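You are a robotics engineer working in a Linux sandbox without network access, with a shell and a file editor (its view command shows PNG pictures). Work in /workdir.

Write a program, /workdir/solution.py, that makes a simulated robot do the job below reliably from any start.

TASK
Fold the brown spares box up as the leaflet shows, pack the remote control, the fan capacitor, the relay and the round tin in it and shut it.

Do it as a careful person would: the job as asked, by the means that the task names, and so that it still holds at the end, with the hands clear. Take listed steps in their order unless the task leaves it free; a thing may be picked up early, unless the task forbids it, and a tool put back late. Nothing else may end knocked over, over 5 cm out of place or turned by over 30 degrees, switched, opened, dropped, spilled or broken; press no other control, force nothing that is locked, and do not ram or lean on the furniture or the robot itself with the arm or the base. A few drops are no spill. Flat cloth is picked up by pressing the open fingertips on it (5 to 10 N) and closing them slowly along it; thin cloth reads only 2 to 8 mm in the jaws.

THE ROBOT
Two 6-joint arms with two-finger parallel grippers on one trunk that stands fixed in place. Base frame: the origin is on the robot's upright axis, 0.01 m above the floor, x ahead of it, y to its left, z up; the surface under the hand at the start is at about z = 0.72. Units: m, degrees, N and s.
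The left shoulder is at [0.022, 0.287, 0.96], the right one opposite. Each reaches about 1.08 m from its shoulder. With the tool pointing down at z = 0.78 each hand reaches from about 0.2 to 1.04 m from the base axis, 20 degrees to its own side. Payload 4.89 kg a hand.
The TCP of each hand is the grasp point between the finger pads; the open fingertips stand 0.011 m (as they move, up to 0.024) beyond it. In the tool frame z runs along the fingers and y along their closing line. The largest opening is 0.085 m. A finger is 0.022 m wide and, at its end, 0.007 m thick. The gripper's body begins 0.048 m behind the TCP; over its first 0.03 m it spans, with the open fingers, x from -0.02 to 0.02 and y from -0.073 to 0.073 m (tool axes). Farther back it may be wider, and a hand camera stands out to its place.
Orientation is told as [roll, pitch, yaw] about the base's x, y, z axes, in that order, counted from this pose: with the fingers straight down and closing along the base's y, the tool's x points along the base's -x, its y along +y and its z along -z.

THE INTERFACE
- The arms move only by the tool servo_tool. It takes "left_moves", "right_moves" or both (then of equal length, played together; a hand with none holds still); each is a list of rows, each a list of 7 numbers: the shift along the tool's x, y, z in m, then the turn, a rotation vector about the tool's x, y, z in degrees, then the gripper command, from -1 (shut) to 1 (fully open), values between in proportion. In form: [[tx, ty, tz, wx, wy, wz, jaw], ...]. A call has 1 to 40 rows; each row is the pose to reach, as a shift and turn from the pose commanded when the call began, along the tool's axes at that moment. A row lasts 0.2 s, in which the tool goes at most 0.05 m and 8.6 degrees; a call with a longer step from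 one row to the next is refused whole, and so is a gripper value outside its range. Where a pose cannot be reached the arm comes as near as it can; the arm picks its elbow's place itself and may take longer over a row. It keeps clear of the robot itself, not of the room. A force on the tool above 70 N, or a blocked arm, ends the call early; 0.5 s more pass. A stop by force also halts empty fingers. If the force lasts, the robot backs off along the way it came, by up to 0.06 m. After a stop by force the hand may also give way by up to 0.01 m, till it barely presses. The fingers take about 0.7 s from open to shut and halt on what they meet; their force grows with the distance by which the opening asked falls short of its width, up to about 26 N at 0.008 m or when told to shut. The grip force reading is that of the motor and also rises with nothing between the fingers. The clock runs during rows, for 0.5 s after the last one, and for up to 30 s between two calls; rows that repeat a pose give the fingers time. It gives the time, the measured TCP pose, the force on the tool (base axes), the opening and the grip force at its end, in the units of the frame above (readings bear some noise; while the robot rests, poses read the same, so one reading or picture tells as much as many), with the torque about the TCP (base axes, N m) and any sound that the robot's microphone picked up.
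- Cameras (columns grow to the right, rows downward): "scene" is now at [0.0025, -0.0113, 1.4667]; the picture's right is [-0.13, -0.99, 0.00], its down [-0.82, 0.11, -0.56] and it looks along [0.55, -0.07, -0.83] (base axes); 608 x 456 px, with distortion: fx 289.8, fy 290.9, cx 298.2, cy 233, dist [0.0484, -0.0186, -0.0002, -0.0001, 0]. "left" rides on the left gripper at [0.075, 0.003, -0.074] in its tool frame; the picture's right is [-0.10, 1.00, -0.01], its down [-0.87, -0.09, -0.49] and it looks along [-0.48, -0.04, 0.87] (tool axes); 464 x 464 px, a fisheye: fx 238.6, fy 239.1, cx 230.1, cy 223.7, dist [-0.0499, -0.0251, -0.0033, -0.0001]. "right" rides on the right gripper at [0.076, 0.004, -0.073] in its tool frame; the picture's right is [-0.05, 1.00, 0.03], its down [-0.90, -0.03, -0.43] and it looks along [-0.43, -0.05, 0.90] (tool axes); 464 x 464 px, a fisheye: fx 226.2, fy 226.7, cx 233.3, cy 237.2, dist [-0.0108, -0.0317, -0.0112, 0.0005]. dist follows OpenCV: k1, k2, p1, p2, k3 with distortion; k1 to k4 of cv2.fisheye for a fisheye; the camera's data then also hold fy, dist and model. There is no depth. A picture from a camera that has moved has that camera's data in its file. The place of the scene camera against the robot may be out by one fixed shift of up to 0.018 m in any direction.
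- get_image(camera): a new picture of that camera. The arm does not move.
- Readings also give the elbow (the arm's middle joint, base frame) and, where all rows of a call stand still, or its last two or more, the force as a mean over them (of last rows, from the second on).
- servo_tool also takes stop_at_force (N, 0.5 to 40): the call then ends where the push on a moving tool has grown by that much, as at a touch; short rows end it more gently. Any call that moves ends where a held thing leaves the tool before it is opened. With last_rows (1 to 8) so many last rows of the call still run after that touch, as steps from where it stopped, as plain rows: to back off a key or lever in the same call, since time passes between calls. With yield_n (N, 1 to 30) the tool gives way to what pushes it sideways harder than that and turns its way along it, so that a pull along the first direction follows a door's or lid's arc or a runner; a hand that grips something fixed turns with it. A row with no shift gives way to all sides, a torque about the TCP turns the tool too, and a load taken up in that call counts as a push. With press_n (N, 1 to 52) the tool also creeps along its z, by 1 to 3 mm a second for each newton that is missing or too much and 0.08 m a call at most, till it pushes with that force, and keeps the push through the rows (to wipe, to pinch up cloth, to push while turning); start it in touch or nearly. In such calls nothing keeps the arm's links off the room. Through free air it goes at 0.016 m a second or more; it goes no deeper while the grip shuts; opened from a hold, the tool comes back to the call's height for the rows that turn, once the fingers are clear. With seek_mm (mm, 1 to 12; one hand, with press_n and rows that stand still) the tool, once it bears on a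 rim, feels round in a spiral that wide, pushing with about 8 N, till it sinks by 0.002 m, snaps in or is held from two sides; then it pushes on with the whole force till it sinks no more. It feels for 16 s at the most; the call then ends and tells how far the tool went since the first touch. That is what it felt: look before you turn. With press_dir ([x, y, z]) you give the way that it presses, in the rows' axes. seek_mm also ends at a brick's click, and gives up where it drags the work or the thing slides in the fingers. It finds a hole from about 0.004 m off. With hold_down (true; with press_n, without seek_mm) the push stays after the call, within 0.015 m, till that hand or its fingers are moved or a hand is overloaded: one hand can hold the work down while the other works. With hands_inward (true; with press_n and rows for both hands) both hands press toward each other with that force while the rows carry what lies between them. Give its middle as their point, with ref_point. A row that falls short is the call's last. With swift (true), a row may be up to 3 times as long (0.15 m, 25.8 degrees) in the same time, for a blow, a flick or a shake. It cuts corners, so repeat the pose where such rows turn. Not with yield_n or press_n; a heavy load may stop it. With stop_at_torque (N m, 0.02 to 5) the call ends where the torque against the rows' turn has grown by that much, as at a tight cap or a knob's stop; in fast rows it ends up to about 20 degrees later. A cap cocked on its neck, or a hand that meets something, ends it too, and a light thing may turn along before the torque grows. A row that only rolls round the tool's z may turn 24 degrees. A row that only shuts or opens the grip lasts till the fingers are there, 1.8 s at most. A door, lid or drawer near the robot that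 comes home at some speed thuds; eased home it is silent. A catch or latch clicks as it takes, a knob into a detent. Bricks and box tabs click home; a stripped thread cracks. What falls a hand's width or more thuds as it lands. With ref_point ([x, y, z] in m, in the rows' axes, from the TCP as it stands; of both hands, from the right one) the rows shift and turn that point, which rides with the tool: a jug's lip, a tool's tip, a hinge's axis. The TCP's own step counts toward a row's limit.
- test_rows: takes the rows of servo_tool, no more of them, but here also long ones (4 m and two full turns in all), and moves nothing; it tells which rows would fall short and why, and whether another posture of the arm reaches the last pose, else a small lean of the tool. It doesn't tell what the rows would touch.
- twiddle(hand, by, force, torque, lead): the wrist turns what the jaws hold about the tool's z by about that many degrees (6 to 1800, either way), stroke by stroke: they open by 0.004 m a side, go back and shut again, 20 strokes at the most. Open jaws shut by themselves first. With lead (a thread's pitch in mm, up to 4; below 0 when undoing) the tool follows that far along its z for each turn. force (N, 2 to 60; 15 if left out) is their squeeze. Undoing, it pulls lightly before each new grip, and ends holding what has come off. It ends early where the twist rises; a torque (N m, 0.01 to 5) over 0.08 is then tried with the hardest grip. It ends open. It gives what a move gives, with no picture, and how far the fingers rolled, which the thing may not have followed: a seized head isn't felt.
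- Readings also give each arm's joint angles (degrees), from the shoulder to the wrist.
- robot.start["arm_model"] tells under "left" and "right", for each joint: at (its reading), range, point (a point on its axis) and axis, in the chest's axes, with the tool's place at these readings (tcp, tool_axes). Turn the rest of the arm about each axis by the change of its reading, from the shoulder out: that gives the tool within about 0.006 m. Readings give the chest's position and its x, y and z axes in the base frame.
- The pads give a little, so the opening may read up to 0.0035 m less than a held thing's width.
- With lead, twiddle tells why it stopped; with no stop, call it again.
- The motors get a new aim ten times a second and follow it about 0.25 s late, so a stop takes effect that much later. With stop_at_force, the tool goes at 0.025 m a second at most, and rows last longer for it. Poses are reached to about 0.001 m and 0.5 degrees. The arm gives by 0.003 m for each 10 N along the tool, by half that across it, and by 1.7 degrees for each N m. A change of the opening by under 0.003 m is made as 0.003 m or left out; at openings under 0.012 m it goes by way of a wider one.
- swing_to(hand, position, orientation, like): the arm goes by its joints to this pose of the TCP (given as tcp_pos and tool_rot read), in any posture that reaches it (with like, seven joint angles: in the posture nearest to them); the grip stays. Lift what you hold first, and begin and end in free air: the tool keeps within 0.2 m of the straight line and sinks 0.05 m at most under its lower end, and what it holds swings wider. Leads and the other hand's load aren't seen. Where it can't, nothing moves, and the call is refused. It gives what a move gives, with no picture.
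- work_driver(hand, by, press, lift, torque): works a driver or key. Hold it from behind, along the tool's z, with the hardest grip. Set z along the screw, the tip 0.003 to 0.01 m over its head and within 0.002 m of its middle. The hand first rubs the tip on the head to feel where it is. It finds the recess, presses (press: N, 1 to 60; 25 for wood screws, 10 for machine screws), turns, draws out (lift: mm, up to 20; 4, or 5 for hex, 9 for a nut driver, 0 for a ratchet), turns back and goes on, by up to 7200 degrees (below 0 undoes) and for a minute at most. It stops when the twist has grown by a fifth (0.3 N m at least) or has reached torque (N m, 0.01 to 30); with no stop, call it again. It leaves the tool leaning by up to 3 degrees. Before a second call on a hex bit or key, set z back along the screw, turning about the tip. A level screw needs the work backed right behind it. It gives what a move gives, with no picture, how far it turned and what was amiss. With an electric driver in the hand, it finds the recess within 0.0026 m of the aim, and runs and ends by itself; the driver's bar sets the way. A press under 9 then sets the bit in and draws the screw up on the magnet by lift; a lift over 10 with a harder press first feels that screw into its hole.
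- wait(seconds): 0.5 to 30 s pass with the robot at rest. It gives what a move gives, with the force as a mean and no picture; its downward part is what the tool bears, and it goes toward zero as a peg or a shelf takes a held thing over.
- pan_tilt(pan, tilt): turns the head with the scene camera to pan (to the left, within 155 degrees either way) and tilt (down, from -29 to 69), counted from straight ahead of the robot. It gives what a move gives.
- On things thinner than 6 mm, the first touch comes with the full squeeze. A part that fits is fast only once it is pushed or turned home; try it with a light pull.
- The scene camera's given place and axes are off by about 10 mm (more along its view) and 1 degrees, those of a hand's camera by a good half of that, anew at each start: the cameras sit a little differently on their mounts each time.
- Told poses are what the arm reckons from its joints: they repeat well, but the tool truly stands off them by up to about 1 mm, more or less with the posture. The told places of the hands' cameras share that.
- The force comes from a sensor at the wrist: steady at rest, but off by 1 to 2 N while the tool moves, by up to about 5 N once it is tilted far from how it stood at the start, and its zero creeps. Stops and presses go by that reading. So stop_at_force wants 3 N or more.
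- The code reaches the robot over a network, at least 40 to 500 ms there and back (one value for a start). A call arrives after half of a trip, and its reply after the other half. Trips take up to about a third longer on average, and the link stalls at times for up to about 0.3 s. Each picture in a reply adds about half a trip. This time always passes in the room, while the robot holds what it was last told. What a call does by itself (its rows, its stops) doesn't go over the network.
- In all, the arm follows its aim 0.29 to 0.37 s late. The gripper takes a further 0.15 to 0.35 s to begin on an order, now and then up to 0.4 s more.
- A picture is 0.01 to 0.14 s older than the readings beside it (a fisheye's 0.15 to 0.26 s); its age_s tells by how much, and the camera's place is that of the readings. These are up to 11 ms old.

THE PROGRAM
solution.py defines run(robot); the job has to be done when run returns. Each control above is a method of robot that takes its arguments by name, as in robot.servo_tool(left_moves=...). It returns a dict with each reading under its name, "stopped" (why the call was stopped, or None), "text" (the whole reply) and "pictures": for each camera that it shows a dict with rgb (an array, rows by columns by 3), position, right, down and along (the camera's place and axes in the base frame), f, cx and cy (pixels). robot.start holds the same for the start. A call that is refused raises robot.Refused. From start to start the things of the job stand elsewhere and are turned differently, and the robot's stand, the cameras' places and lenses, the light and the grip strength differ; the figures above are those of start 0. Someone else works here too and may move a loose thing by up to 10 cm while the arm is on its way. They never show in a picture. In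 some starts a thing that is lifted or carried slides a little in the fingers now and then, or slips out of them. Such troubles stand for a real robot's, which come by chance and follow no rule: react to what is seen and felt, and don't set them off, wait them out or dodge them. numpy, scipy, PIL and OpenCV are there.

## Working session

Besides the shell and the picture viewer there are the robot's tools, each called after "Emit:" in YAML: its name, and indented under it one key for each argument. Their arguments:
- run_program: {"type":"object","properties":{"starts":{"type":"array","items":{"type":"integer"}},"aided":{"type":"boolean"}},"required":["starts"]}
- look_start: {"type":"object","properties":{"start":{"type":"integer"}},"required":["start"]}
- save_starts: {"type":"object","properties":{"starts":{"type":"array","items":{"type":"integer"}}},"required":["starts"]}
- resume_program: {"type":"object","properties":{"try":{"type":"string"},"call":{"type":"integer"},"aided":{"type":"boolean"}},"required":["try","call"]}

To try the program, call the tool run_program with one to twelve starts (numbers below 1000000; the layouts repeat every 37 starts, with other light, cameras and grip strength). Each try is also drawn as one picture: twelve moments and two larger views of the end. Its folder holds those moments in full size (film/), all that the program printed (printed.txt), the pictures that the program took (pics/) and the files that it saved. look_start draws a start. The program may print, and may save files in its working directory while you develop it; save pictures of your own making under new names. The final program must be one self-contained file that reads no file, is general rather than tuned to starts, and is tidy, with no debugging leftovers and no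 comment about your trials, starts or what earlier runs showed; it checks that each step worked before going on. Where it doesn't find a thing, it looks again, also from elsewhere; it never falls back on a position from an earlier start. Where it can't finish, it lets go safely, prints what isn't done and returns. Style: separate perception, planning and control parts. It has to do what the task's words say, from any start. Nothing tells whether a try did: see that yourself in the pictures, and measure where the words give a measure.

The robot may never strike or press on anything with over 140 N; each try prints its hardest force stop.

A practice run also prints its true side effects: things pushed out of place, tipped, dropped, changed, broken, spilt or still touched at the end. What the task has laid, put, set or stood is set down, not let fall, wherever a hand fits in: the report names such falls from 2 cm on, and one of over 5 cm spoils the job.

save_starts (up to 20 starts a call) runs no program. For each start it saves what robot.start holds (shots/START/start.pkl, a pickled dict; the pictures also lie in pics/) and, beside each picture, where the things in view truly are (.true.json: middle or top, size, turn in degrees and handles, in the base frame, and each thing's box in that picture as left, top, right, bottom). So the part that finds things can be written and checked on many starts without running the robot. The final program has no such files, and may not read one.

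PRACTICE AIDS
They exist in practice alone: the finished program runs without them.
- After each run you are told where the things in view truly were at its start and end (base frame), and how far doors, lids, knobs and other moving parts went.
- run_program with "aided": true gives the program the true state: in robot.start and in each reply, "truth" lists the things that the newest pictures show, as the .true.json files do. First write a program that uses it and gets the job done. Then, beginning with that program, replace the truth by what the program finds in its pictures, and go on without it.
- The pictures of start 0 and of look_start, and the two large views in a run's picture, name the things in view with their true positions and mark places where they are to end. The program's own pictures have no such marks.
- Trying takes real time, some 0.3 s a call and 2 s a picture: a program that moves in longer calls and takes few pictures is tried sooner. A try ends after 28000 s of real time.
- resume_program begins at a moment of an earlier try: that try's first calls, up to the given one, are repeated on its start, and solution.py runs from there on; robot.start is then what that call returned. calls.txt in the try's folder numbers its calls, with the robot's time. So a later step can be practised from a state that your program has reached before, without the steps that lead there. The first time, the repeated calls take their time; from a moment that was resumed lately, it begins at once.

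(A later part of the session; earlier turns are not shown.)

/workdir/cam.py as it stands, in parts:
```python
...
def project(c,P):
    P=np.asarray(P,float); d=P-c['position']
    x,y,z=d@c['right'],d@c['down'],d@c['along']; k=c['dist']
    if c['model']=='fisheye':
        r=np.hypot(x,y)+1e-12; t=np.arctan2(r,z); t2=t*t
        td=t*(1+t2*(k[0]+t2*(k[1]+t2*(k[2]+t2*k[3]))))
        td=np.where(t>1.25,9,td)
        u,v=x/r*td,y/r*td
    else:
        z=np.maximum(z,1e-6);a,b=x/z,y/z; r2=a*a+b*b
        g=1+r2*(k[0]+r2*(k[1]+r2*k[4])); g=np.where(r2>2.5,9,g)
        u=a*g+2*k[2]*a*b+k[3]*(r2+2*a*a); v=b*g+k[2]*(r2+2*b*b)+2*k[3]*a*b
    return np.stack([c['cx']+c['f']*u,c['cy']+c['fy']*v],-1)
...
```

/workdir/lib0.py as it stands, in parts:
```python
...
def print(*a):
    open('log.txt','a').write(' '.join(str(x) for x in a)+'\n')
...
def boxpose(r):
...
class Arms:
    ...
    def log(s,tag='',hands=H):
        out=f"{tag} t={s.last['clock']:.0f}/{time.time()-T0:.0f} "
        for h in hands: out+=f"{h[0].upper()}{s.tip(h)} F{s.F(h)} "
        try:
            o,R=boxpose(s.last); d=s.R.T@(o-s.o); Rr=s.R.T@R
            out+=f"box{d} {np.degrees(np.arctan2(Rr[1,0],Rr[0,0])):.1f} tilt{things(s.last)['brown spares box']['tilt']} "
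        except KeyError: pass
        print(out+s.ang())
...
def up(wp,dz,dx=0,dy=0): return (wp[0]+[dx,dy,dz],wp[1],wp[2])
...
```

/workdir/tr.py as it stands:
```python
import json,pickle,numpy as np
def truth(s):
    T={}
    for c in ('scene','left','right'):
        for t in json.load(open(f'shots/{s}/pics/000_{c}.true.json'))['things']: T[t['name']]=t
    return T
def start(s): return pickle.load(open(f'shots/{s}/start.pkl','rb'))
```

```bash
mkdir -p /workdir/src && cd /workdir/src && cat > 0_model.py <<'E'
"""Folds a mailer box from its flat blank, packs four items into it and shuts it.

Lengths are in millimetres, angles in degrees, forces in newtons. The box frame has its origin on
the table under the middle of the base panel, y toward the lid and z up.
"""
import functools
import itertools
import re
from typing import NamedTuple

import cv2
import numpy as np
from scipy.optimize import least_squares
from scipy.spatial.distance import cdist
from scipy.spatial.transform import Rotation

LEFT, RIGHT = HANDS = ("left", "right")
X, Y, Z = np.eye(3)


class Failed(Exception):
    """A move or a step did not go as planned."""


# ======================================================================================
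# Models: frames, the robot and the box
# ======================================================================================

def turn(axis, degrees):
    """The rotation matrix about a unit axis."""
    return cv2.Rodrigues(np.asarray(axis, float) * np.radians(degrees))[0]


def sin(degrees):
    return np.sin(np.radians(degrees))


def cos(degrees):
    return np.cos(np.radians(degrees))


def unit(vectors):
    return vectors / (np.linalg.norm(vectors, axis=-1, keepdims=True) + 1e-12)


def steps(start, end, size):
    """Evenly spaced values after start, up to and including end."""
    return np.linspace(start, end, int(np.ceil(abs(end - start) / size)) + 1)[1:]


class Pose(NamedTuple):
    """A hand: the place of its TCP, its axes and its opening."""
    p: np.ndarray
    R: np.ndarray
    w: float

    def shifted(self, x=0.0, y=0.0, z=0.0):
        return self._replace(p=self.p + (x, y, z))

    def backed(self, distance):
        return self._replace(p=self.p - self.R[:, 2] * distance)

    def jaws(self, opening):
        return self._replace(w=opening)

    @property
    def tip(self):
        return self.p + self.R[:, 2] * finger_length(self.w)


class Frame(NamedTuple):
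    """A rigid transform."""
    o: np.ndarray
    R: np.ndarray

    @staticmethod
    def about(point, axis, degrees):
        R = turn(axis, degrees)
        return Frame(point - R @ point, R)

    def __call__(self, thing):
        if isinstance(thing, Pose):
            return Pose(self.o + self.R @ thing.p, self.R @ thing.R, thing.w)
        if isinstance(thing, Frame):
            return Frame(self.o + self.R @ thing.o, self.R @ thing.R)
        return self.o + np.asarray(thing, float) @ self.R.T

    def inverse(self):
        return Frame(-self.R.T @ self.o, self.R.T)


DOWN = np.diag([-1.0, 1.0, -1.0])
SHOULDER = {LEFT: np.array([60.0, 420.0, 960.0]), RIGHT: np.array([60.0, -420.0, 960.0])}
UPPER_ARM, FOREARM, WRIST_OFFSET, WRIST_LINK, TOOL_LENGTH = 425.0, 392.0, 134.0, 100.0, 242.0
FINGER_HALF_WIDTH, FINGER_THICKNESS = 11.0, 7.0


def axes(yaw=0.0, lean=0.0, toward=0.0):
    """Tool axes: pointing down, yawed, then the wrist leaned toward a compass direction."""
    return turn((-sin(toward), cos(toward), 0), lean) @ turn(Z, yaw) @ DOWN


def finger_length(opening):
    """How far the fingertips stand beyond the TCP."""
    return np.sqrt(57.5 ** 2 - (opening / 2 - 5.5) ** 2) - 33.0


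def tip_at(point, R, opening=0.0, spot=(0.0, 0.0)):
    """The pose that puts a spot of the fingertips (tool x, y from their middle) on a point."""
    return Pose(np.asarray(point, float) - R @ (*spot, finger_length(opening)), R, opening)


def ball_row(start, end, radius, count):
    along = np.arange(count)[:, None] / (count - 1)
    return np.hstack([start + along * np.subtract(end, start), np.full((count, 1), radius)])


@functools.lru_cache(maxsize=None)
def hand_balls(opening):
    """Balls (x, y, z, radius; tool frame) along the pads' edges, and round the rest of the hand."""
    tip, y, shut = finger_length(opening), opening / 2, 1 - opening / 85
    pads, links = [], []
    for x in (-1, 1):
        pads += [ball_row((x * 10.5, y + d, tip - 0.5), (x * 10.5, y + d, tip - 37), 0.5, 12) for d in (0.5, 6)]
        links.append(ball_row((x * 13.5, y + 7.7, tip - 44.5), (x * 13.5, 13.2, -77.5), 6, 6))
        links.append(ball_row((x * 7, y + 25.7, tip - 51), (x * 7, 62 - 7 * shut, 24 * shut - 87), 6.5, 5))
    pads, links = (np.vstack(part + [balls * (1, -1, 1, 1) for balls in part]) for part in (pads, links))
    body = ball_row((0, 0, -100), (0, 0, -270), 40, 7)
    camera = [(81, -8, -84, 24), (81, 8, -84, 24), (55, 0, -105, 18)]
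    return pads, np.vstack([links, body, camera])


def placed(balls, pose):
    return np.hstack([balls[:, :3] @ pose.R.T + pose.p, balls[:, 3:]])


class Arm:
    """An arm's posture for a tool pose in the base frame."""

    def __init__(self, hand, pose):
        side, shoulder, along = (1 if hand == LEFT else -1), SHOULDER[hand], pose.R[:, 2]
        wrist = pose.p - TOOL_LENGTH * along
        self.outward = unit((wrist - shoulder) * (1, 1, 0))
        radius = (wrist - shoulder) @ self.outward
        ahead = turn(Z, side * np.degrees(np.arcsin(min(1, WRIST_OFFSET / radius)))) @ self.outward
        inward = side * np.array([ahead[1], -ahead[0], 0])
        link = unit(side * np.cross(inward, along))
        second = wrist - WRIST_LINK * link
        first = second - WRIST_OFFSET * inward
        span = np.linalg.norm(first - shoulder)
        bend = np.clip((UPPER_ARM ** 2 + span ** 2 - FOREARM ** 2) / (2 * UPPER_ARM * span), -1, 1)
        rise = np.arctan2((first - shoulder)[2], (first - shoulder) @ ahead) + np.arccos(bend)
        elbow = shoulder + UPPER_ARM * (np.cos(rise) * ahead + np.sin(rise) * Z)
        self.roll = side * np.degrees(np.arctan2(-link @ pose.R[:, 1], -link @ pose.R[:, 0]))
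        self.far_slack = UPPER_ARM + FOREARM - span
        self.near_slack = min(span - 200, radius - 275)
        self.pads, hand_rest = (placed(balls, pose) for balls in hand_balls(round(pose.w)))
        self.body = np.vstack([
            hand_rest, ball_row(second - 25 * link, wrist, 42, 4), ball_row(first - 20 * inward, second, 42, 5),
            ball_row(first + 7 * inward, elbow + 7 * inward, 42, 10), ball_row(elbow, elbow + 150 * inward, 62, 3),
            ball_row(elbow + 138 * inward, shoulder + 138 * inward, 58, 8)])


class Panel(NamedTuple):
    """A panel of the flat blank; a positive angle about its crease folds it inward."""
    parent: str
    crease: tuple
    axis: tuple
    outline: np.ndarray


def outline(corners, x=1, y=1):
    """An outline, mirrored as asked and still counter-clockwise."""
    return np.array(corners, float)[::x * y] * (x, y)


def strip(half_width, start, end):
    return outline([(-half_width, start), (half_width, start), (half_width, end), (-half_width, end)])


CARD = 3.0
HALF_WIDTH, HALF_DEPTH, WALL = 96.5, 71.5, 53.1
SIDE_END, FRONT_END, LID_START, LID_END, WING_START, INNER_START = 68.1, 182.5, 124.6, 257.9, 92.0, 131.3
SIDE = [(HALF_WIDTH, -SIDE_END), (149.7, -SIDE_END), (149.7, SIDE_END), (HALF_WIDTH, SIDE_END)]
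EAR = [(98.9, SIDE_END), (148.7, SIDE_END), (148.7, 108), (138.7, 127), (98.9, 127)]
WING = [(WING_START, 130), (110, 134), (120, 143), (130, 160), (136.5, 182), (136.5, 232), (WING_START, 251)]
FLAP = [(-86.5, LID_END), (86.5, LID_END), (74.5, 302), (-74.5, 302)]
PANELS = {
    "base": Panel("", (0, 0), (0, 0), strip(HALF_WIDTH, -HALF_DEPTH, HALF_DEPTH)),
    "left_side": Panel("base", (-HALF_WIDTH, 0), (0, 1), outline(SIDE, -1)),
    "right_side": Panel("base", (HALF_WIDTH, 0), (0, -1), outline(SIDE)),
    "left_front_ear": Panel("left_side", (0, -SIDE_END), (-1, 0), outline(EAR, -1, -1)),
    "right_front_ear": Panel("right_side", (0, -SIDE_END), (-1, 0), outline(EAR, 1, -1)),
    "front_wall": Panel("base", (0, -HALF_DEPTH), (-1, 0), strip(98, -LID_START, -HALF_DEPTH)),
    "wall_top": Panel("front_wall", (0, -LID_START), (-1, 0), strip(94, -INNER_START, -LID_START)),
    "inner_wall": Panel("wall_top", (0, -INNER_START), (-1, 0), strip(94, -FRONT_END, -INNER_START)),
    "left_back_ear": Panel("left_side", (0, SIDE_END), (1, 0), outline(EAR, -1)),
    "right_back_ear": Panel("right_side", (0, SIDE_END), (1, 0), outline(EAR)),
    "back_wall": Panel("base", (0, HALF_DEPTH), (1, 0), strip(98, HALF_DEPTH, LID_START)),
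    "lid": Panel("back_wall", (0, LID_START), (1, 0), strip(WING_START, LID_START, LID_END)),
    "left_wing": Panel("lid", (-WING_START, 0), (0, 1), outline(WING, -1)),
    "right_wing": Panel("lid", (WING_START, 0), (0, -1), outline(WING)),
    "flap": Panel("lid", (0, LID_END), (1, 0), outline(FLAP)),
}


def edge_lines(corners):
    """The lines (a, b, c) of an outline's edges, a x + b y + c > 0 outside, repeated to one count."""
    normals = unit((np.roll(corners, -1, 0) - corners)[:, ::-1] * (1, -1))
    return np.resize(np.c_[normals, -(normals * corners).sum(1)], (len(WING), 3))


EDGE_LINES = {name: edge_lines(panel.outline) for name, panel in PANELS.items()}


class Box:
    """The box: its place (x, y, z, yaw) in the base frame and the angle of each crease."""

    def __init__(self, **state):
        self.state = {**dict.fromkeys(PANELS, 0.0), **state}

    def __getitem__(self, name):
        return self.state[name]

    def changed(self, **state):
        return Box(**{**self.state, **state})

    def moved(self, x=0.0, y=0.0, yaw=0.0):
        """The box slid along its own axes and turned."""
        middle = self.frame((x, y, 0))
        return self.changed(x=middle[0], y=middle[1], yaw=self["yaw"] + yaw)

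    @functools.cached_property
    def frame(self):
        return Frame(np.array([self["x"], self["y"], self["z"]]), turn(Z, self["yaw"]))

    def panel(self, name):
        """The transform from the flat blank to a folded panel, in the box frame."""
        parent, crease, axis, _ = PANELS[name]
        fold = Frame.about(np.array([*crease, CARD / 2]), (*axis, 0), self[name])
        return self.panel(parent)(fold) if parent else fold

    @functools.cached_property
    def panel_frames(self):
        """The origins and axes of all panels in the base frame."""
        frames = [self.frame(self.panel(name)) for name in PANELS]
        return np.array([frame.o for frame in frames]), np.array([frame.R for frame in frames])

    @functools.cached_property
    def planes(self):
        """Normals and offsets of the planes round each panel: its edges, then its two faces."""
        origins, rotations = self.panel_frames
        faces = [(0, 0, 1, -CARD), (0, 0, -1, 0)]
        flat = np.array([np.vstack([np.insert(lines, 2, 0, 1), faces]) for lines in EDGE_LINES.values()])
        normals = flat[..., :3] @ rotations.transpose(0, 2, 1)
        return normals, flat[..., 3] - (normals * origins[:, None]).sum(-1)

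    def clearance(self, balls):
        """The least distance from some balls to the card."""
        normals, offsets = self.planes
        outside = np.maximum(normals @ balls[:, :3].T + offsets[..., None], 0)
        return (np.hypot(outside[:, :-2].max(1), outside[:, -2:].max(1)) - balls[:, 3]).min()

    def depth(self, origin, rays):
        """How far each ray goes until it meets the card."""
        normals, offsets = self.planes
        slopes = normals @ rays.T + 1e-9
        crossings = -(normals @ origin + offsets)[..., None] / slopes
        enter = np.where(slopes < 0, crossings, 0).max(1)
        leave = np.where(slopes > 0, crossings, np.inf).min(1)
        return np.where(enter < leave, enter, np.inf).min(0)
E
cat > 1_perception.py <<'E'


# ======================================================================================
# Perception
# ======================================================================================

TABLE_GUESS = 725.0
CARD_WARMTH = 0.3


class View:
    """A picture and its camera; mount is a correction (shift, turn) in the camera's own axes."""

    def __init__(self, picture, robot_balls, mount=np.zeros(6)):
        self.picture, self.mount = picture, mount
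        self.told = Frame(np.array(picture["position"]) * 1000,
                          np.column_stack([unit(np.array(picture[k])) for k in ("right", "down", "along")]))
        distances = np.linalg.norm(robot_balls[:, :3] - self.told.o, axis=1)
        self.robot_balls = robot_balls[distances > robot_balls[:, 3] + 25]
        self.rgb = cv2.GaussianBlur(np.asarray(picture["rgb"], np.float32), (0, 0), 0.7) + 4
        self.focal = np.array([picture["f"], picture.get("fy", picture["f"])])
        self.centre = np.array([picture["cx"], picture["cy"]])
        self.dist = np.array(picture.get("dist", np.zeros(5)), float)
        self.fisheye = picture.get("model") == "fisheye"
        self.warmth = np.log((self.rgb[..., 0] + 8) / (self.rgb[..., 2] + 8))

    @property
    def camera(self):
        return self.told(Frame(self.mount[:3], turn(self.mount[3:], 1)))

    def project(self, points):
        x, y, z = np.moveaxis(self.camera.inverse()(points), -1, 0)
        k, off_axis = self.dist, np.hypot(x, y) + 1e-9
        if self.fisheye:
            angle = np.arctan2(off_axis, z)
            radius = np.where(angle < 1.15, angle * np.polyval([*k[::-1], 1], angle ** 2), 9)
        else:
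            slope = off_axis / np.maximum(z, 1)
            radius = np.where(slope < 1.5, slope * np.polyval([k[4], k[1], k[0], 1], slope ** 2), 9)
        return self.centre + self.focal * np.stack([x, y], -1) * (radius / off_axis)[..., None]

    def rays(self, pixels):
        lens = cv2.fisheye if self.fisheye else cv2
        flat = lens.undistortPoints(((pixels - self.centre) / self.focal)[:, None], np.eye(3), self.dist)[:, 0]
        return unit(np.c_[flat, np.ones(len(flat))]) @ self.camera.R.T

    def shows(self, pixels):
        inside = ((pixels > 4) & (pixels < np.array(self.rgb.shape[1::-1]) - 5)).all(-1)
        off_axis = np.linalg.norm((pixels - self.centre) / self.focal, axis=-1)
        return inside & (off_axis < (0.98 if self.fisheye else 2))

    def behind_robot(self, points):
        origin = self.camera.o
        balls, radii = self.robot_balls[:, :3] - origin, self.robot_balls[:, 3]
        along = np.clip(unit(points - origin) @ balls.T, 0, np.linalg.norm(points - origin, axis=-1)[..., None])
        closest = (balls ** 2).sum(1) - 2 * along * (unit(points - origin) @ balls.T) + along ** 2
        return (closest < (radii + 8) ** 2).any(-1)

    def plan_view(self, image, points):
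        """An image's values at a grid of points, and where the picture shows them."""
        pixels = self.project(points)
        hidden = cv2.resize(self.behind_robot(points[::4, ::4]).astype(np.float32), points.shape[1::-1]) > 0
        return sample(image, pixels), self.shows(pixels) & ~hidden


def sample(image, pixels):
    """An image's values at a two-dimensional array of pixels."""
    return cv2.remap(image, pixels.astype(np.float32), None, cv2.INTER_LINEAR)


def grid(x_range, y_range, z, cell):
    x, y = np.meshgrid(np.arange(*x_range, cell), np.arange(*y_range, cell))
    return np.stack([x, y, np.full(x.shape, z)], -1).astype(float)


def find_blank(view, table):
    """The best match of the flat blank anywhere on the table, with a score of up to one."""
    cell, half = 6.0, 60
    points = grid((-250, 1500), (-1100, 1400), table + CARD, cell)
    warmth, seen = view.plan_view(cv2.medianBlur(view.warmth, 3), points)
    bright = seen & (view.plan_view(view.rgb[..., 1], points)[0] > 70)
    if bright.sum() < 500:
        return 0.0, None
    card_level = np.sort(warmth[bright])[-min(900, bright.sum() // 4)]
    brown = np.clip((warmth - card_level) / CARD_WARMTH * 4 + 2, -1, 1)
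    evidence = np.where(seen, np.where(bright, brown, -1), 0).astype(np.float32)
    best = (0.0, None)
    for yaw in range(-180, 180, 5):
        shape = np.zeros((2 * half + 1,) * 2, np.uint8)
        for panel in PANELS.values():
            cv2.fillConvexPoly(shape, np.int32(np.round(panel.outline @ turn(Z, yaw)[:2, :2].T / cell + half)), 1)
        rim = cv2.dilate(shape, np.ones((9, 9))) - shape
        scores = cv2.matchTemplate(evidence, np.float32(shape / shape.sum() - rim / rim.sum()) / 2, cv2.TM_CCORR)
        _, score, _, (column, row) = cv2.minMaxLoc(scores)
        if score > best[0]:
            x, y, _ = points[row + half, column + half]
            best = (score, Box(x=x, y=y, z=table, yaw=yaw))
    return best


def edge_samples():
    """Rows (panel number, x, y, outward x, outward y) along all edges of the flat blank."""
    rows = []
    for number, (name, panel) in enumerate(PANELS.items()):
        for start, end, line in zip(panel.outline, np.roll(panel.outline, -1, 0), EDGE_LINES[name]):
            count = int(np.linalg.norm(end - start) / 7)
            rows += [(number, *(start + (end - start) * (i + 0.5) / count), *line[:2]) for i in range(count)]
    rows = np.array(rows)
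    at_tabs = (rows[:, 2] < 1 - FRONT_END) & (abs(abs(rows[:, 1]) - 53) < 22)
    return rows[~at_tabs]


EDGES = edge_samples()


class Contour:
    """The points of the box model that make an edge in a view."""

    def __init__(self, box, view):
        self.view, self.panel = view, EDGES[:, 0].astype(int)
        outward = np.c_[EDGES[:, 3:], np.zeros(len(EDGES))]
        origins, rotations = (part[self.panel] for part in box.panel_frames)
        self.flat = np.c_[EDGES[:, 1:3], np.full(len(EDGES), CARD / 2)]
        to_camera = np.einsum("ni,nij->nj", view.camera.o - origins, rotations) - self.flat
        within = view.project(self.points(box, -outward * CARD / 2))
        self.flat[:, 2] = CARD * (((to_camera * outward).sum(1) > 0) != (to_camera[:, 2] > 0))
        points = self.points(box)
        self.pixels = view.project(points)
        self.normals = unit(view.project(self.points(box, np.cross(outward, Z))) - self.pixels)[:, ::-1] * (1, -1)
        self.normals *= np.sign((self.normals * (self.pixels - within)).sum(1))[:, None]
        beyond = [box.depth(view.camera.o, view.rays(self.pixels + self.normals * gap)) for gap in (1, 4)]
        self.against_room = np.isinf(np.minimum(*beyond))
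        stands_out = beyond[0] > np.linalg.norm(points - view.camera.o, axis=1) + 8
        self.keep(stands_out & view.shows(self.pixels) & ~view.behind_robot(points))

    def points(self, box, offsets=0.0):
        origins, rotations = box.panel_frames
        return origins[self.panel] + np.einsum("nij,nj->ni", rotations[self.panel], self.flat + offsets)

    def keep(self, chosen):
        for name in ("panel", "flat", "pixels", "normals", "against_room"):
            setattr(self, name, getattr(self, name)[chosen])

    def profiles(self, image, offsets):
        return sample(image, self.pixels[:, None] + self.normals[:, None] * offsets[:, None])

    def snap(self, reach):
        """Moves the outer contour to where card gives way to something else, within reach pixels."""
        self.keep(self.against_room)
        self.count = len(self.pixels)
        if not self.count:
            return self
        offsets = np.arange(-reach - 3, reach + 3.1, 0.5)
        warmth, rgb = self.profiles(self.view.warmth, offsets), self.profiles(self.view.rgb, offsets)
        neutral = np.median(warmth[:, -3:])
        brown = rgb[..., 0] - np.exp(neutral) * rgb[..., 2]
        drop = np.maximum(brown[:, 5:-7] - brown[:, 7:-5], 0)
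        level = neutral + CARD_WARMTH / 2
        likely = drop * (warmth[:, :-12] > level) * (warmth[:, 12:] < level)
        offsets = offsets[6:-6]
        peak = offsets[(likely / (1 + (offsets / reach) ** 2)).argmax(1)]
        weights = drop ** 2 * (abs(offsets - peak[:, None]) < 1.6) + 1e-9
        self.pixels = self.pixels + self.normals * (weights @ offsets / weights.sum(1))[:, None]
        self.keep(likely.max(1) > 2)
        return self

    def errors(self, box):
        return ((self.view.project(self.points(box)) - self.pixels) * self.normals).sum(1)


def fit(box, views, spreads, mounts=(), reaches=(12, 6, 3, 3)):
    """Fits the box's outer contour to pictures.

    spreads names the values that may change, each with its likely error; mounts are camera
    corrections to fit in place. Gives the box and the share of the contour that each view confirms.
    """
    names = list(spreads)
    prior = np.array([box[name] for name in names] + [0.0] * 6 * len(mounts))
    scale = np.array(list(spreads.values()) + [6, 6, 6, 0.7, 0.7, 0.7] * len(mounts), float)
    values = np.concatenate([prior[:len(names)], *mounts])

    def unpack(values):
        for mount, fitted in zip(mounts, values[len(names):].reshape(-1, 6)):
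            mount[:] = fitted
        return box.changed(**dict(zip(names, values)))

    def residuals(values):
        fitted = unpack(values)
        return np.concatenate([contour.errors(fitted) for contour in contours] + [(values - prior) / scale])

    for reach in reaches:
        contours = [Contour(unpack(values), view).snap(reach) for view in views]
        values = least_squares(residuals, values, x_scale=scale, loss="cauchy", f_scale=reach / 4, max_nfev=12).x
    fitted = unpack(values)
    return fitted, [(abs(contour.errors(fitted)) < 1.2).sum() / max(contour.count, 25) for contour in contours]
E
cd .. && cat > t3.py <<'E'
import os,time,lib0,sys
from tr import *
exec(open('src/0_model.py').read()+open('src/1_perception.py').read())
np.set_printoptions(precision=2,suppress=True,linewidth=200)
def pose(r,h): return Pose(np.array(r[h+'_tcp_pos'])*1000,Rotation.from_euler('xyz',r[h+'_tool_rot'],degrees=True).as_matrix()@DOWN,85)
for s in sorted(map(int,os.listdir('shots'))):
    T=truth(s); o,R=lib0.boxpose({'truth':list(T.values())}); yaw=np.degrees(np.arctan2(R[1,0],R[0,0])); r=start(s)
    arms=[Arm(h,pose(r,h)) for h in HANDS]; balls=np.vstack([np.vstack([a.pads,a.body]) for a in arms]); out=f'{s} '; t=time.time(); C=[]
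    assert all(abs(a.roll-r[h+'_joint angles'][6])<1 for a,h in zip(arms,HANDS)),(arms[0].roll,r['left_joint angles'])
    for c in ('left','scene'):
        v=View(r['pictures'][c],balls); sc,b=find_blank(v,725)
        if b: out+=f" {c} {sc:.2f} {np.hypot(b['x']-o[0],b['y']-o[1]):.0f} {b['yaw']-yaw:.0f}"
        if c=='left' and b:
            v.mount=np.zeros(6); b,q=fit(b,[v],dict(x=20,y=20,z=20,yaw=5),[v.mount]); out+=f' q{q[0]:.2f}'
    print(out,end=' |' if s%2==0 else '\n')
print(time.time()-t)
E
python3 t3.py
```

```text
0  left 0.90 5 2 q0.82 scene 0.91 9 -3 |1  left 0.80 2 -3 q0.97 scene 0.60 64 -13
2  left 0.60 6 -1 q0.85 scene 0.76 36 -1 |3  left 0.79 10 -2 q0.98 scene 0.84 13 -2
4  left 0.23 413 67 q0.16 scene 0.63 9 2 |5  left 0.79 6 -2 q0.95 scene 0.87 13 3
6  left 0.83 8 -1 q0.97 scene 0.92 20 -1 |7  left 0.31 10 2 q0.95 scene 0.32 202 -78
8  left 0.66 11 0 q0.98 scene 0.75 30 0 |9  left 0.77 8 -1 q0.99 scene 0.88 24 -1
10  left 0.63 12 1 q0.58 scene 0.66 36 1 |11  left 0.94 5 -0 q0.95 scene 0.31 767 -110
12  left 0.71 13 -3 q0.96 scene 0.86 32 2 |13  left 0.71 14 1 q0.98 scene 0.73 35 1
14  left 0.60 8 -4 q0.95 scene 0.76 20 1 |15  left 0.65 7 -2 q1.00 scene 0.56 35 3
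16  left 0.24 448 182 q0.05 scene 0.67 26 2 |17  left 0.76 6 1 q0.96 scene 0.67 61 1
18  left 0.88 3 -1 q0.96 scene 0.39 17 119 |19  left 0.34 7 3 q0.16 scene 0.83 27 -2
20  left 0.91 12 -1 q0.96 scene 0.85 18 -1 |21  left 0.76 7 -1 q0.95 scene 0.73 29 -1
22  left 0.88 2 1 q0.96 scene 0.51 38 -9 |23  left 0.78 1 -1 q0.94 scene 0.78 25 -1
24  left 0.40 28 8 q0.60 scene 0.61 30 3 |25  left 0.65 4 0 q0.85 scene 0.79 27 0
26  left 0.84 9 3 q0.96 scene 0.87 13 -2 |27  left 0.73 4 -0 q0.95 scene 0.73 22 -0
28  left 0.77 1 -1 q0.97 scene 0.87 14 -1 |29  left 0.75 10 1 q0.97 scene 0.77 30 1
30  left 0.70 11 0 q0.96 scene 0.83 25 0 |31  left 0.80 8 3 q0.98 scene 0.89 28 3
32  left 0.90 1 1 q0.98 scene 0.86 13 1 |33  left 0.24 434 74 q0.07 scene 0.56 49 -11
34  left 0.66 1 1 q0.99 scene 0.71 30 1 |35  left 0.55 14 3 q0.45 scene 0.77 21 3
36  left 0.71 4 -1 q0.97 scene 0.87 4 -1 |37  left 0.64 5 2 q0.83 scene 0.82 19 -3
38  left 0.57 9 -3 q0.52 scene 0.40 28 -8 |41  left 0.72 11 2 q0.97 scene 0.85 17 2
44  left 0.86 10 2 q0.95 scene 0.41 37 -3 |74  left 0.81 14 2 q0.86 scene 0.81 21 2 |75  left 0.85 7 2 q0.96 scene 0.53 15 -8
81  left 0.52 10 2 q0.45 scene 0.28 846 -98
370004  left 0.63 9 2 q0.99 scene 0.57 46 12 |370007  left 0.91 4 2 q0.96 scene 0.27 667 92
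999963  left 0.60 3 2 q0.97 scene 0.55 12 2
999969  left 0.71 13 -3 q0.94 scene 0.28 184 -68
999999  left 0.83 5 2 q0.96 scene 0.77 43 2
0.665414571762085
```

```bash
cd /workdir && ls && ls src && cat src/0_model.py
```

```text
L
LL
P
cam.py
dry.py
e.py
lib0.py
lib1.py
mont.py
ov.py
pics
runs
shots
solution.py
src
st1.py
start0
t1.py
t2.py
t3.py
tr.py
v
0_model.py
1_perception.py
"""Folds a mailer box from its flat blank, packs four items into it and shuts it.

Lengths are in millimetres, angles in degrees, forces in newtons. The box frame has its origin on
the table under the middle of the base panel, y toward the lid and z up.
"""
import functools
import itertools
import re
from typing import NamedTuple

import cv2
import numpy as np
from scipy.optimize import least_squares
from scipy.spatial.distance import cdist
from scipy.spatial.transform import Rotation

LEFT, RIGHT = HANDS = ("left", "right")
X, Y, Z = np.eye(3)


class Failed(Exception):
    """A move or a step did not go as planned."""


# ======================================================================================
# Models: frames, the robot and the box
# ======================================================================================

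def turn(axis, degrees):
    """The rotation matrix about a unit axis."""
    return cv2.Rodrigues(np.asarray(axis, float) * np.radians(degrees))[0]


def sin(degrees):
    return np.sin(np.radians(degrees))


def cos(degrees):
    return np.cos(np.radians(degrees))


def unit(vectors):
    return vectors / (np.linalg.norm(vectors, axis=-1, keepdims=True) + 1e-12)


def steps(start, end, size):
    """Evenly spaced values after start, up to and including end."""
    return np.linspace(start, end, int(np.ceil(abs(end - start) / size)) + 1)[1:]


class Pose(NamedTuple):
    """A hand: the place of its TCP, its axes and its opening."""
    p: np.ndarray
    R: np.ndarray
    w: float

    def shifted(self, x=0.0, y=0.0, z=0.0):
        return self._replace(p=self.p + (x, y, z))

    def backed(self, distance):
        return self._replace(p=self.p - self.R[:, 2] * distance)

    def jaws(self, opening):
        return self._replace(w=opening)

    @property
    def tip(self):
        return self.p + self.R[:, 2] * finger_length(self.w)


class Frame(NamedTuple):
    """A rigid transform."""
    o: np.ndarray
    R: np.ndarray

    @staticmethod
    def about(point, axis, degrees):
        R = turn(axis, degrees)
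        return Frame(point - R @ point, R)

    def __call__(self, thing):
        if isinstance(thing, Pose):
            return Pose(self.o + self.R @ thing.p, self.R @ thing.R, thing.w)
        if isinstance(thing, Frame):
            return Frame(self.o + self.R @ thing.o, self.R @ thing.R)
        return self.o + np.asarray(thing, float) @ self.R.T

    def inverse(self):
        return Frame(-self.R.T @ self.o, self.R.T)


DOWN = np.diag([-1.0, 1.0, -1.0])
SHOULDER = {LEFT: np.array([60.0, 420.0, 960.0]), RIGHT: np.array([60.0, -420.0, 960.0])}
UPPER_ARM, FOREARM, WRIST_OFFSET, WRIST_LINK, TOOL_LENGTH = 425.0, 392.0, 134.0, 100.0, 242.0
FINGER_HALF_WIDTH, FINGER_THICKNESS = 11.0, 7.0


def axes(yaw=0.0, lean=0.0, toward=0.0):
    """Tool axes: pointing down, yawed, then the wrist leaned toward a compass direction."""
    return turn((-sin(toward), cos(toward), 0), lean) @ turn(Z, yaw) @ DOWN


def finger_length(opening):
    """How far the fingertips stand beyond the TCP."""
    return np.sqrt(57.5 ** 2 - (opening / 2 - 5.5) ** 2) - 33.0


def tip_at(point, R, opening=0.0, spot=(0.0, 0.0)):
    """The pose that puts a spot of the fingertips (tool x, y from their middle) on a point."""
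    return Pose(np.asarray(point, float) - R @ (*spot, finger_length(opening)), R, opening)


def ball_row(start, end, radius, count):
    along = np.arange(count)[:, None] / (count - 1)
    return np.hstack([start + along * np.subtract(end, start), np.full((count, 1), radius)])


@functools.lru_cache(maxsize=None)
def hand_balls(opening):
    """Balls (x, y, z, radius; tool frame) along the pads' edges, and round the rest of the hand."""
    tip, y, shut = finger_length(opening), opening / 2, 1 - opening / 85
    pads, links = [], []
    for x in (-1, 1):
        pads += [ball_row((x * 10.5, y + d, tip - 0.5), (x * 10.5, y + d, tip - 37), 0.5, 12) for d in (0.5, 6)]
        links.append(ball_row((x * 13.5, y + 7.7, tip - 44.5), (x * 13.5, 13.2, -77.5), 6, 6))
        links.append(ball_row((x * 7, y + 25.7, tip - 51), (x * 7, 62 - 7 * shut, 24 * shut - 87), 6.5, 5))
    pads, links = (np.vstack(part + [balls * (1, -1, 1, 1) for balls in part]) for part in (pads, links))
    body = ball_row((0, 0, -100), (0, 0, -270), 40, 7)
    camera = [(81, -8, -84, 24), (81, 8, -84, 24), (55, 0, -105, 18)]
    return pads, np.vstack([links, body, camera])


def placed(balls, pose):
    return np.hstack([balls[:, :3] @ pose.R.T + pose.p, balls[:, 3:]])


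class Arm:
    """An arm's posture for a tool pose in the base frame."""

    def __init__(self, hand, pose):
        side, shoulder, along = (1 if hand == LEFT else -1), SHOULDER[hand], pose.R[:, 2]
        wrist = pose.p - TOOL_LENGTH * along
        self.outward = unit((wrist - shoulder) * (1, 1, 0))
        radius = (wrist - shoulder) @ self.outward
        ahead = turn(Z, side * np.degrees(np.arcsin(min(1, WRIST_OFFSET / radius)))) @ self.outward
        inward = side * np.array([ahead[1], -ahead[0], 0])
        link = unit(side * np.cross(inward, along))
        second = wrist - WRIST_LINK * link
        first = second - WRIST_OFFSET * inward
        span = np.linalg.norm(first - shoulder)
        bend = np.clip((UPPER_ARM ** 2 + span ** 2 - FOREARM ** 2) / (2 * UPPER_ARM * span), -1, 1)
        rise = np.arctan2((first - shoulder)[2], (first - shoulder) @ ahead) + np.arccos(bend)
        elbow = shoulder + UPPER_ARM * (np.cos(rise) * ahead + np.sin(rise) * Z)
        self.roll = side * np.degrees(np.arctan2(-link @ pose.R[:, 1], -link @ pose.R[:, 0]))
        self.far_slack = UPPER_ARM + FOREARM - span
        self.near_slack = min(span - 200, radius - 275)
        self.pads, hand_rest = (placed(balls, pose) for balls in hand_balls(round(pose.w)))
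        self.body = np.vstack([
            hand_rest, ball_row(second - 25 * link, wrist, 42, 4), ball_row(first - 20 * inward, second, 42, 5),
            ball_row(first + 7 * inward, elbow + 7 * inward, 42, 10), ball_row(elbow, elbow + 150 * inward, 62, 3),
            ball_row(elbow + 138 * inward, shoulder + 138 * inward, 58, 8)])


class Panel(NamedTuple):
    """A panel of the flat blank; a positive angle about its crease folds it inward."""
    parent: str
    crease: tuple
    axis: tuple
    outline: np.ndarray


def outline(corners, x=1, y=1):
    """An outline, mirrored as asked and still counter-clockwise."""
    return np.array(corners, float)[::x * y] * (x, y)


def strip(half_width, start, end):
    return outline([(-half_width, start), (half_width, start), (half_width, end), (-half_width, end)])


CARD = 3.0
HALF_WIDTH, HALF_DEPTH, WALL = 96.5, 71.5, 53.1
SIDE_END, FRONT_END, LID_START, LID_END, WING_START, INNER_START = 68.1, 182.5, 124.6, 257.9, 92.0, 131.3
SIDE = [(HALF_WIDTH, -SIDE_END), (149.7, -SIDE_END), (149.7, SIDE_END), (HALF_WIDTH, SIDE_END)]
EAR = [(98.9, SIDE_END), (148.7, SIDE_END), (148.7, 108), (138.7, 127), (98.9, 127)]
WING = [(WING_START, 130), (110, 134), (120, 143), (130, 160), (136.5, 182), (136.5, 232), (WING_START, 251)]
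FLAP = [(-86.5, LID_END), (86.5, LID_END), (74.5, 302), (-74.5, 302)]
PANELS = {
    "base": Panel("", (0, 0), (0, 0), strip(HALF_WIDTH, -HALF_DEPTH, HALF_DEPTH)),
    "left_side": Panel("base", (-HALF_WIDTH, 0), (0, 1), outline(SIDE, -1)),
    "right_side": Panel("base", (HALF_WIDTH, 0), (0, -1), outline(SIDE)),
    "left_front_ear": Panel("left_side", (0, -SIDE_END), (-1, 0), outline(EAR, -1, -1)),
    "right_front_ear": Panel("right_side", (0, -SIDE_END), (-1, 0), outline(EAR, 1, -1)),
    "front_wall": Panel("base", (0, -HALF_DEPTH), (-1, 0), strip(98, -LID_START, -HALF_DEPTH)),
    "wall_top": Panel("front_wall", (0, -LID_START), (-1, 0), strip(94, -INNER_START, -LID_START)),
    "inner_wall": Panel("wall_top", (0, -INNER_START), (-1, 0), strip(94, -FRONT_END, -INNER_START)),
    "left_back_ear": Panel("left_side", (0, SIDE_END), (1, 0), outline(EAR, -1)),
    "right_back_ear": Panel("right_side", (0, SIDE_END), (1, 0), outline(EAR)),
    "back_wall": Panel("base", (0, HALF_DEPTH), (1, 0), strip(98, HALF_DEPTH, LID_START)),
    "lid": Panel("back_wall", (0, LID_START), (1, 0), strip(WING_START, LID_START, LID_END)),
    "left_wing": Panel("lid", (-WING_START, 0), (0, 1), outline(WING, -1)),
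    "right_wing": Panel("lid", (WING_START, 0), (0, -1), outline(WING)),
    "flap": Panel("lid", (0, LID_END), (1, 0), outline(FLAP)),
}


def edge_lines(corners):
    """The lines (a, b, c) of an outline's edges, a x + b y + c > 0 outside, repeated to one count."""
    normals = unit((np.roll(corners, -1, 0) - corners)[:, ::-1] * (1, -1))
    return np.resize(np.c_[normals, -(normals * corners).sum(1)], (len(WING), 3))


EDGE_LINES = {name: edge_lines(panel.outline) for name, panel in PANELS.items()}


class Box:
    """The box: its place (x, y, z, yaw) in the base frame and the angle of each crease."""

    def __init__(self, **state):
        self.state = {**dict.fromkeys(PANELS, 0.0), **state}

    def __getitem__(self, name):
        return self.state[name]

    def changed(self, **state):
        return Box(**{**self.state, **state})

    def moved(self, x=0.0, y=0.0, yaw=0.0):
        """The box slid along its own axes and turned."""
        middle = self.frame((x, y, 0))
        return self.changed(x=middle[0], y=middle[1], yaw=self["yaw"] + yaw)

    def frame(self):
        return Frame(np.array([self["x"], self["y"], self["z"]]), turn(Z, self["yaw"]))

    def panel(self, name):
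        """The transform from the flat blank to a folded panel, in the box frame."""
        parent, crease, axis, _ = PANELS[name]
        fold = Frame.about(np.array([*crease, CARD / 2]), (*axis, 0), self[name])
        return self.panel(parent)(fold) if parent else fold

    def panel_frames(self):
        """The origins and axes of all panels in the base frame."""
        frames = [self.frame(self.panel(name)) for name in PANELS]
        return np.array([frame.o for frame in frames]), np.array([frame.R for frame in frames])

    def planes(self):
        """Normals and offsets of the planes round each panel: its edges, then its two faces."""
        origins, rotations = self.panel_frames
        faces = [(0, 0, 1, -CARD), (0, 0, -1, 0)]
        flat = np.array([np.vstack([np.insert(lines, 2, 0, 1), faces]) for lines in EDGE_LINES.values()])
        normals = flat[..., :3] @ rotations.transpose(0, 2, 1)
        return normals, flat[..., 3] - (normals * origins[:, None]).sum(-1)

    def clearance(self, balls):
        """The least distance from some balls to the card."""
        normals, offsets = self.planes
        outside = np.maximum(normals @ balls[:, :3].T + offsets[..., None], 0)
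        return (np.hypot(outside[:, :-2].max(1), outside[:, -2:].max(1)) - balls[:, 3]).min()

    def depth(self, origin, rays):
        """How far each ray goes until it meets the card."""
        normals, offsets = self.planes
        slopes = normals @ rays.T + 1e-9
        crossings = -(normals @ origin + offsets)[..., None] / slopes
        enter = np.where(slopes < 0, crossings, 0).max(1)
        leave = np.where(slopes > 0, crossings, np.inf).min(1)
        return np.where(enter < leave, enter, np.inf).min(0)
```

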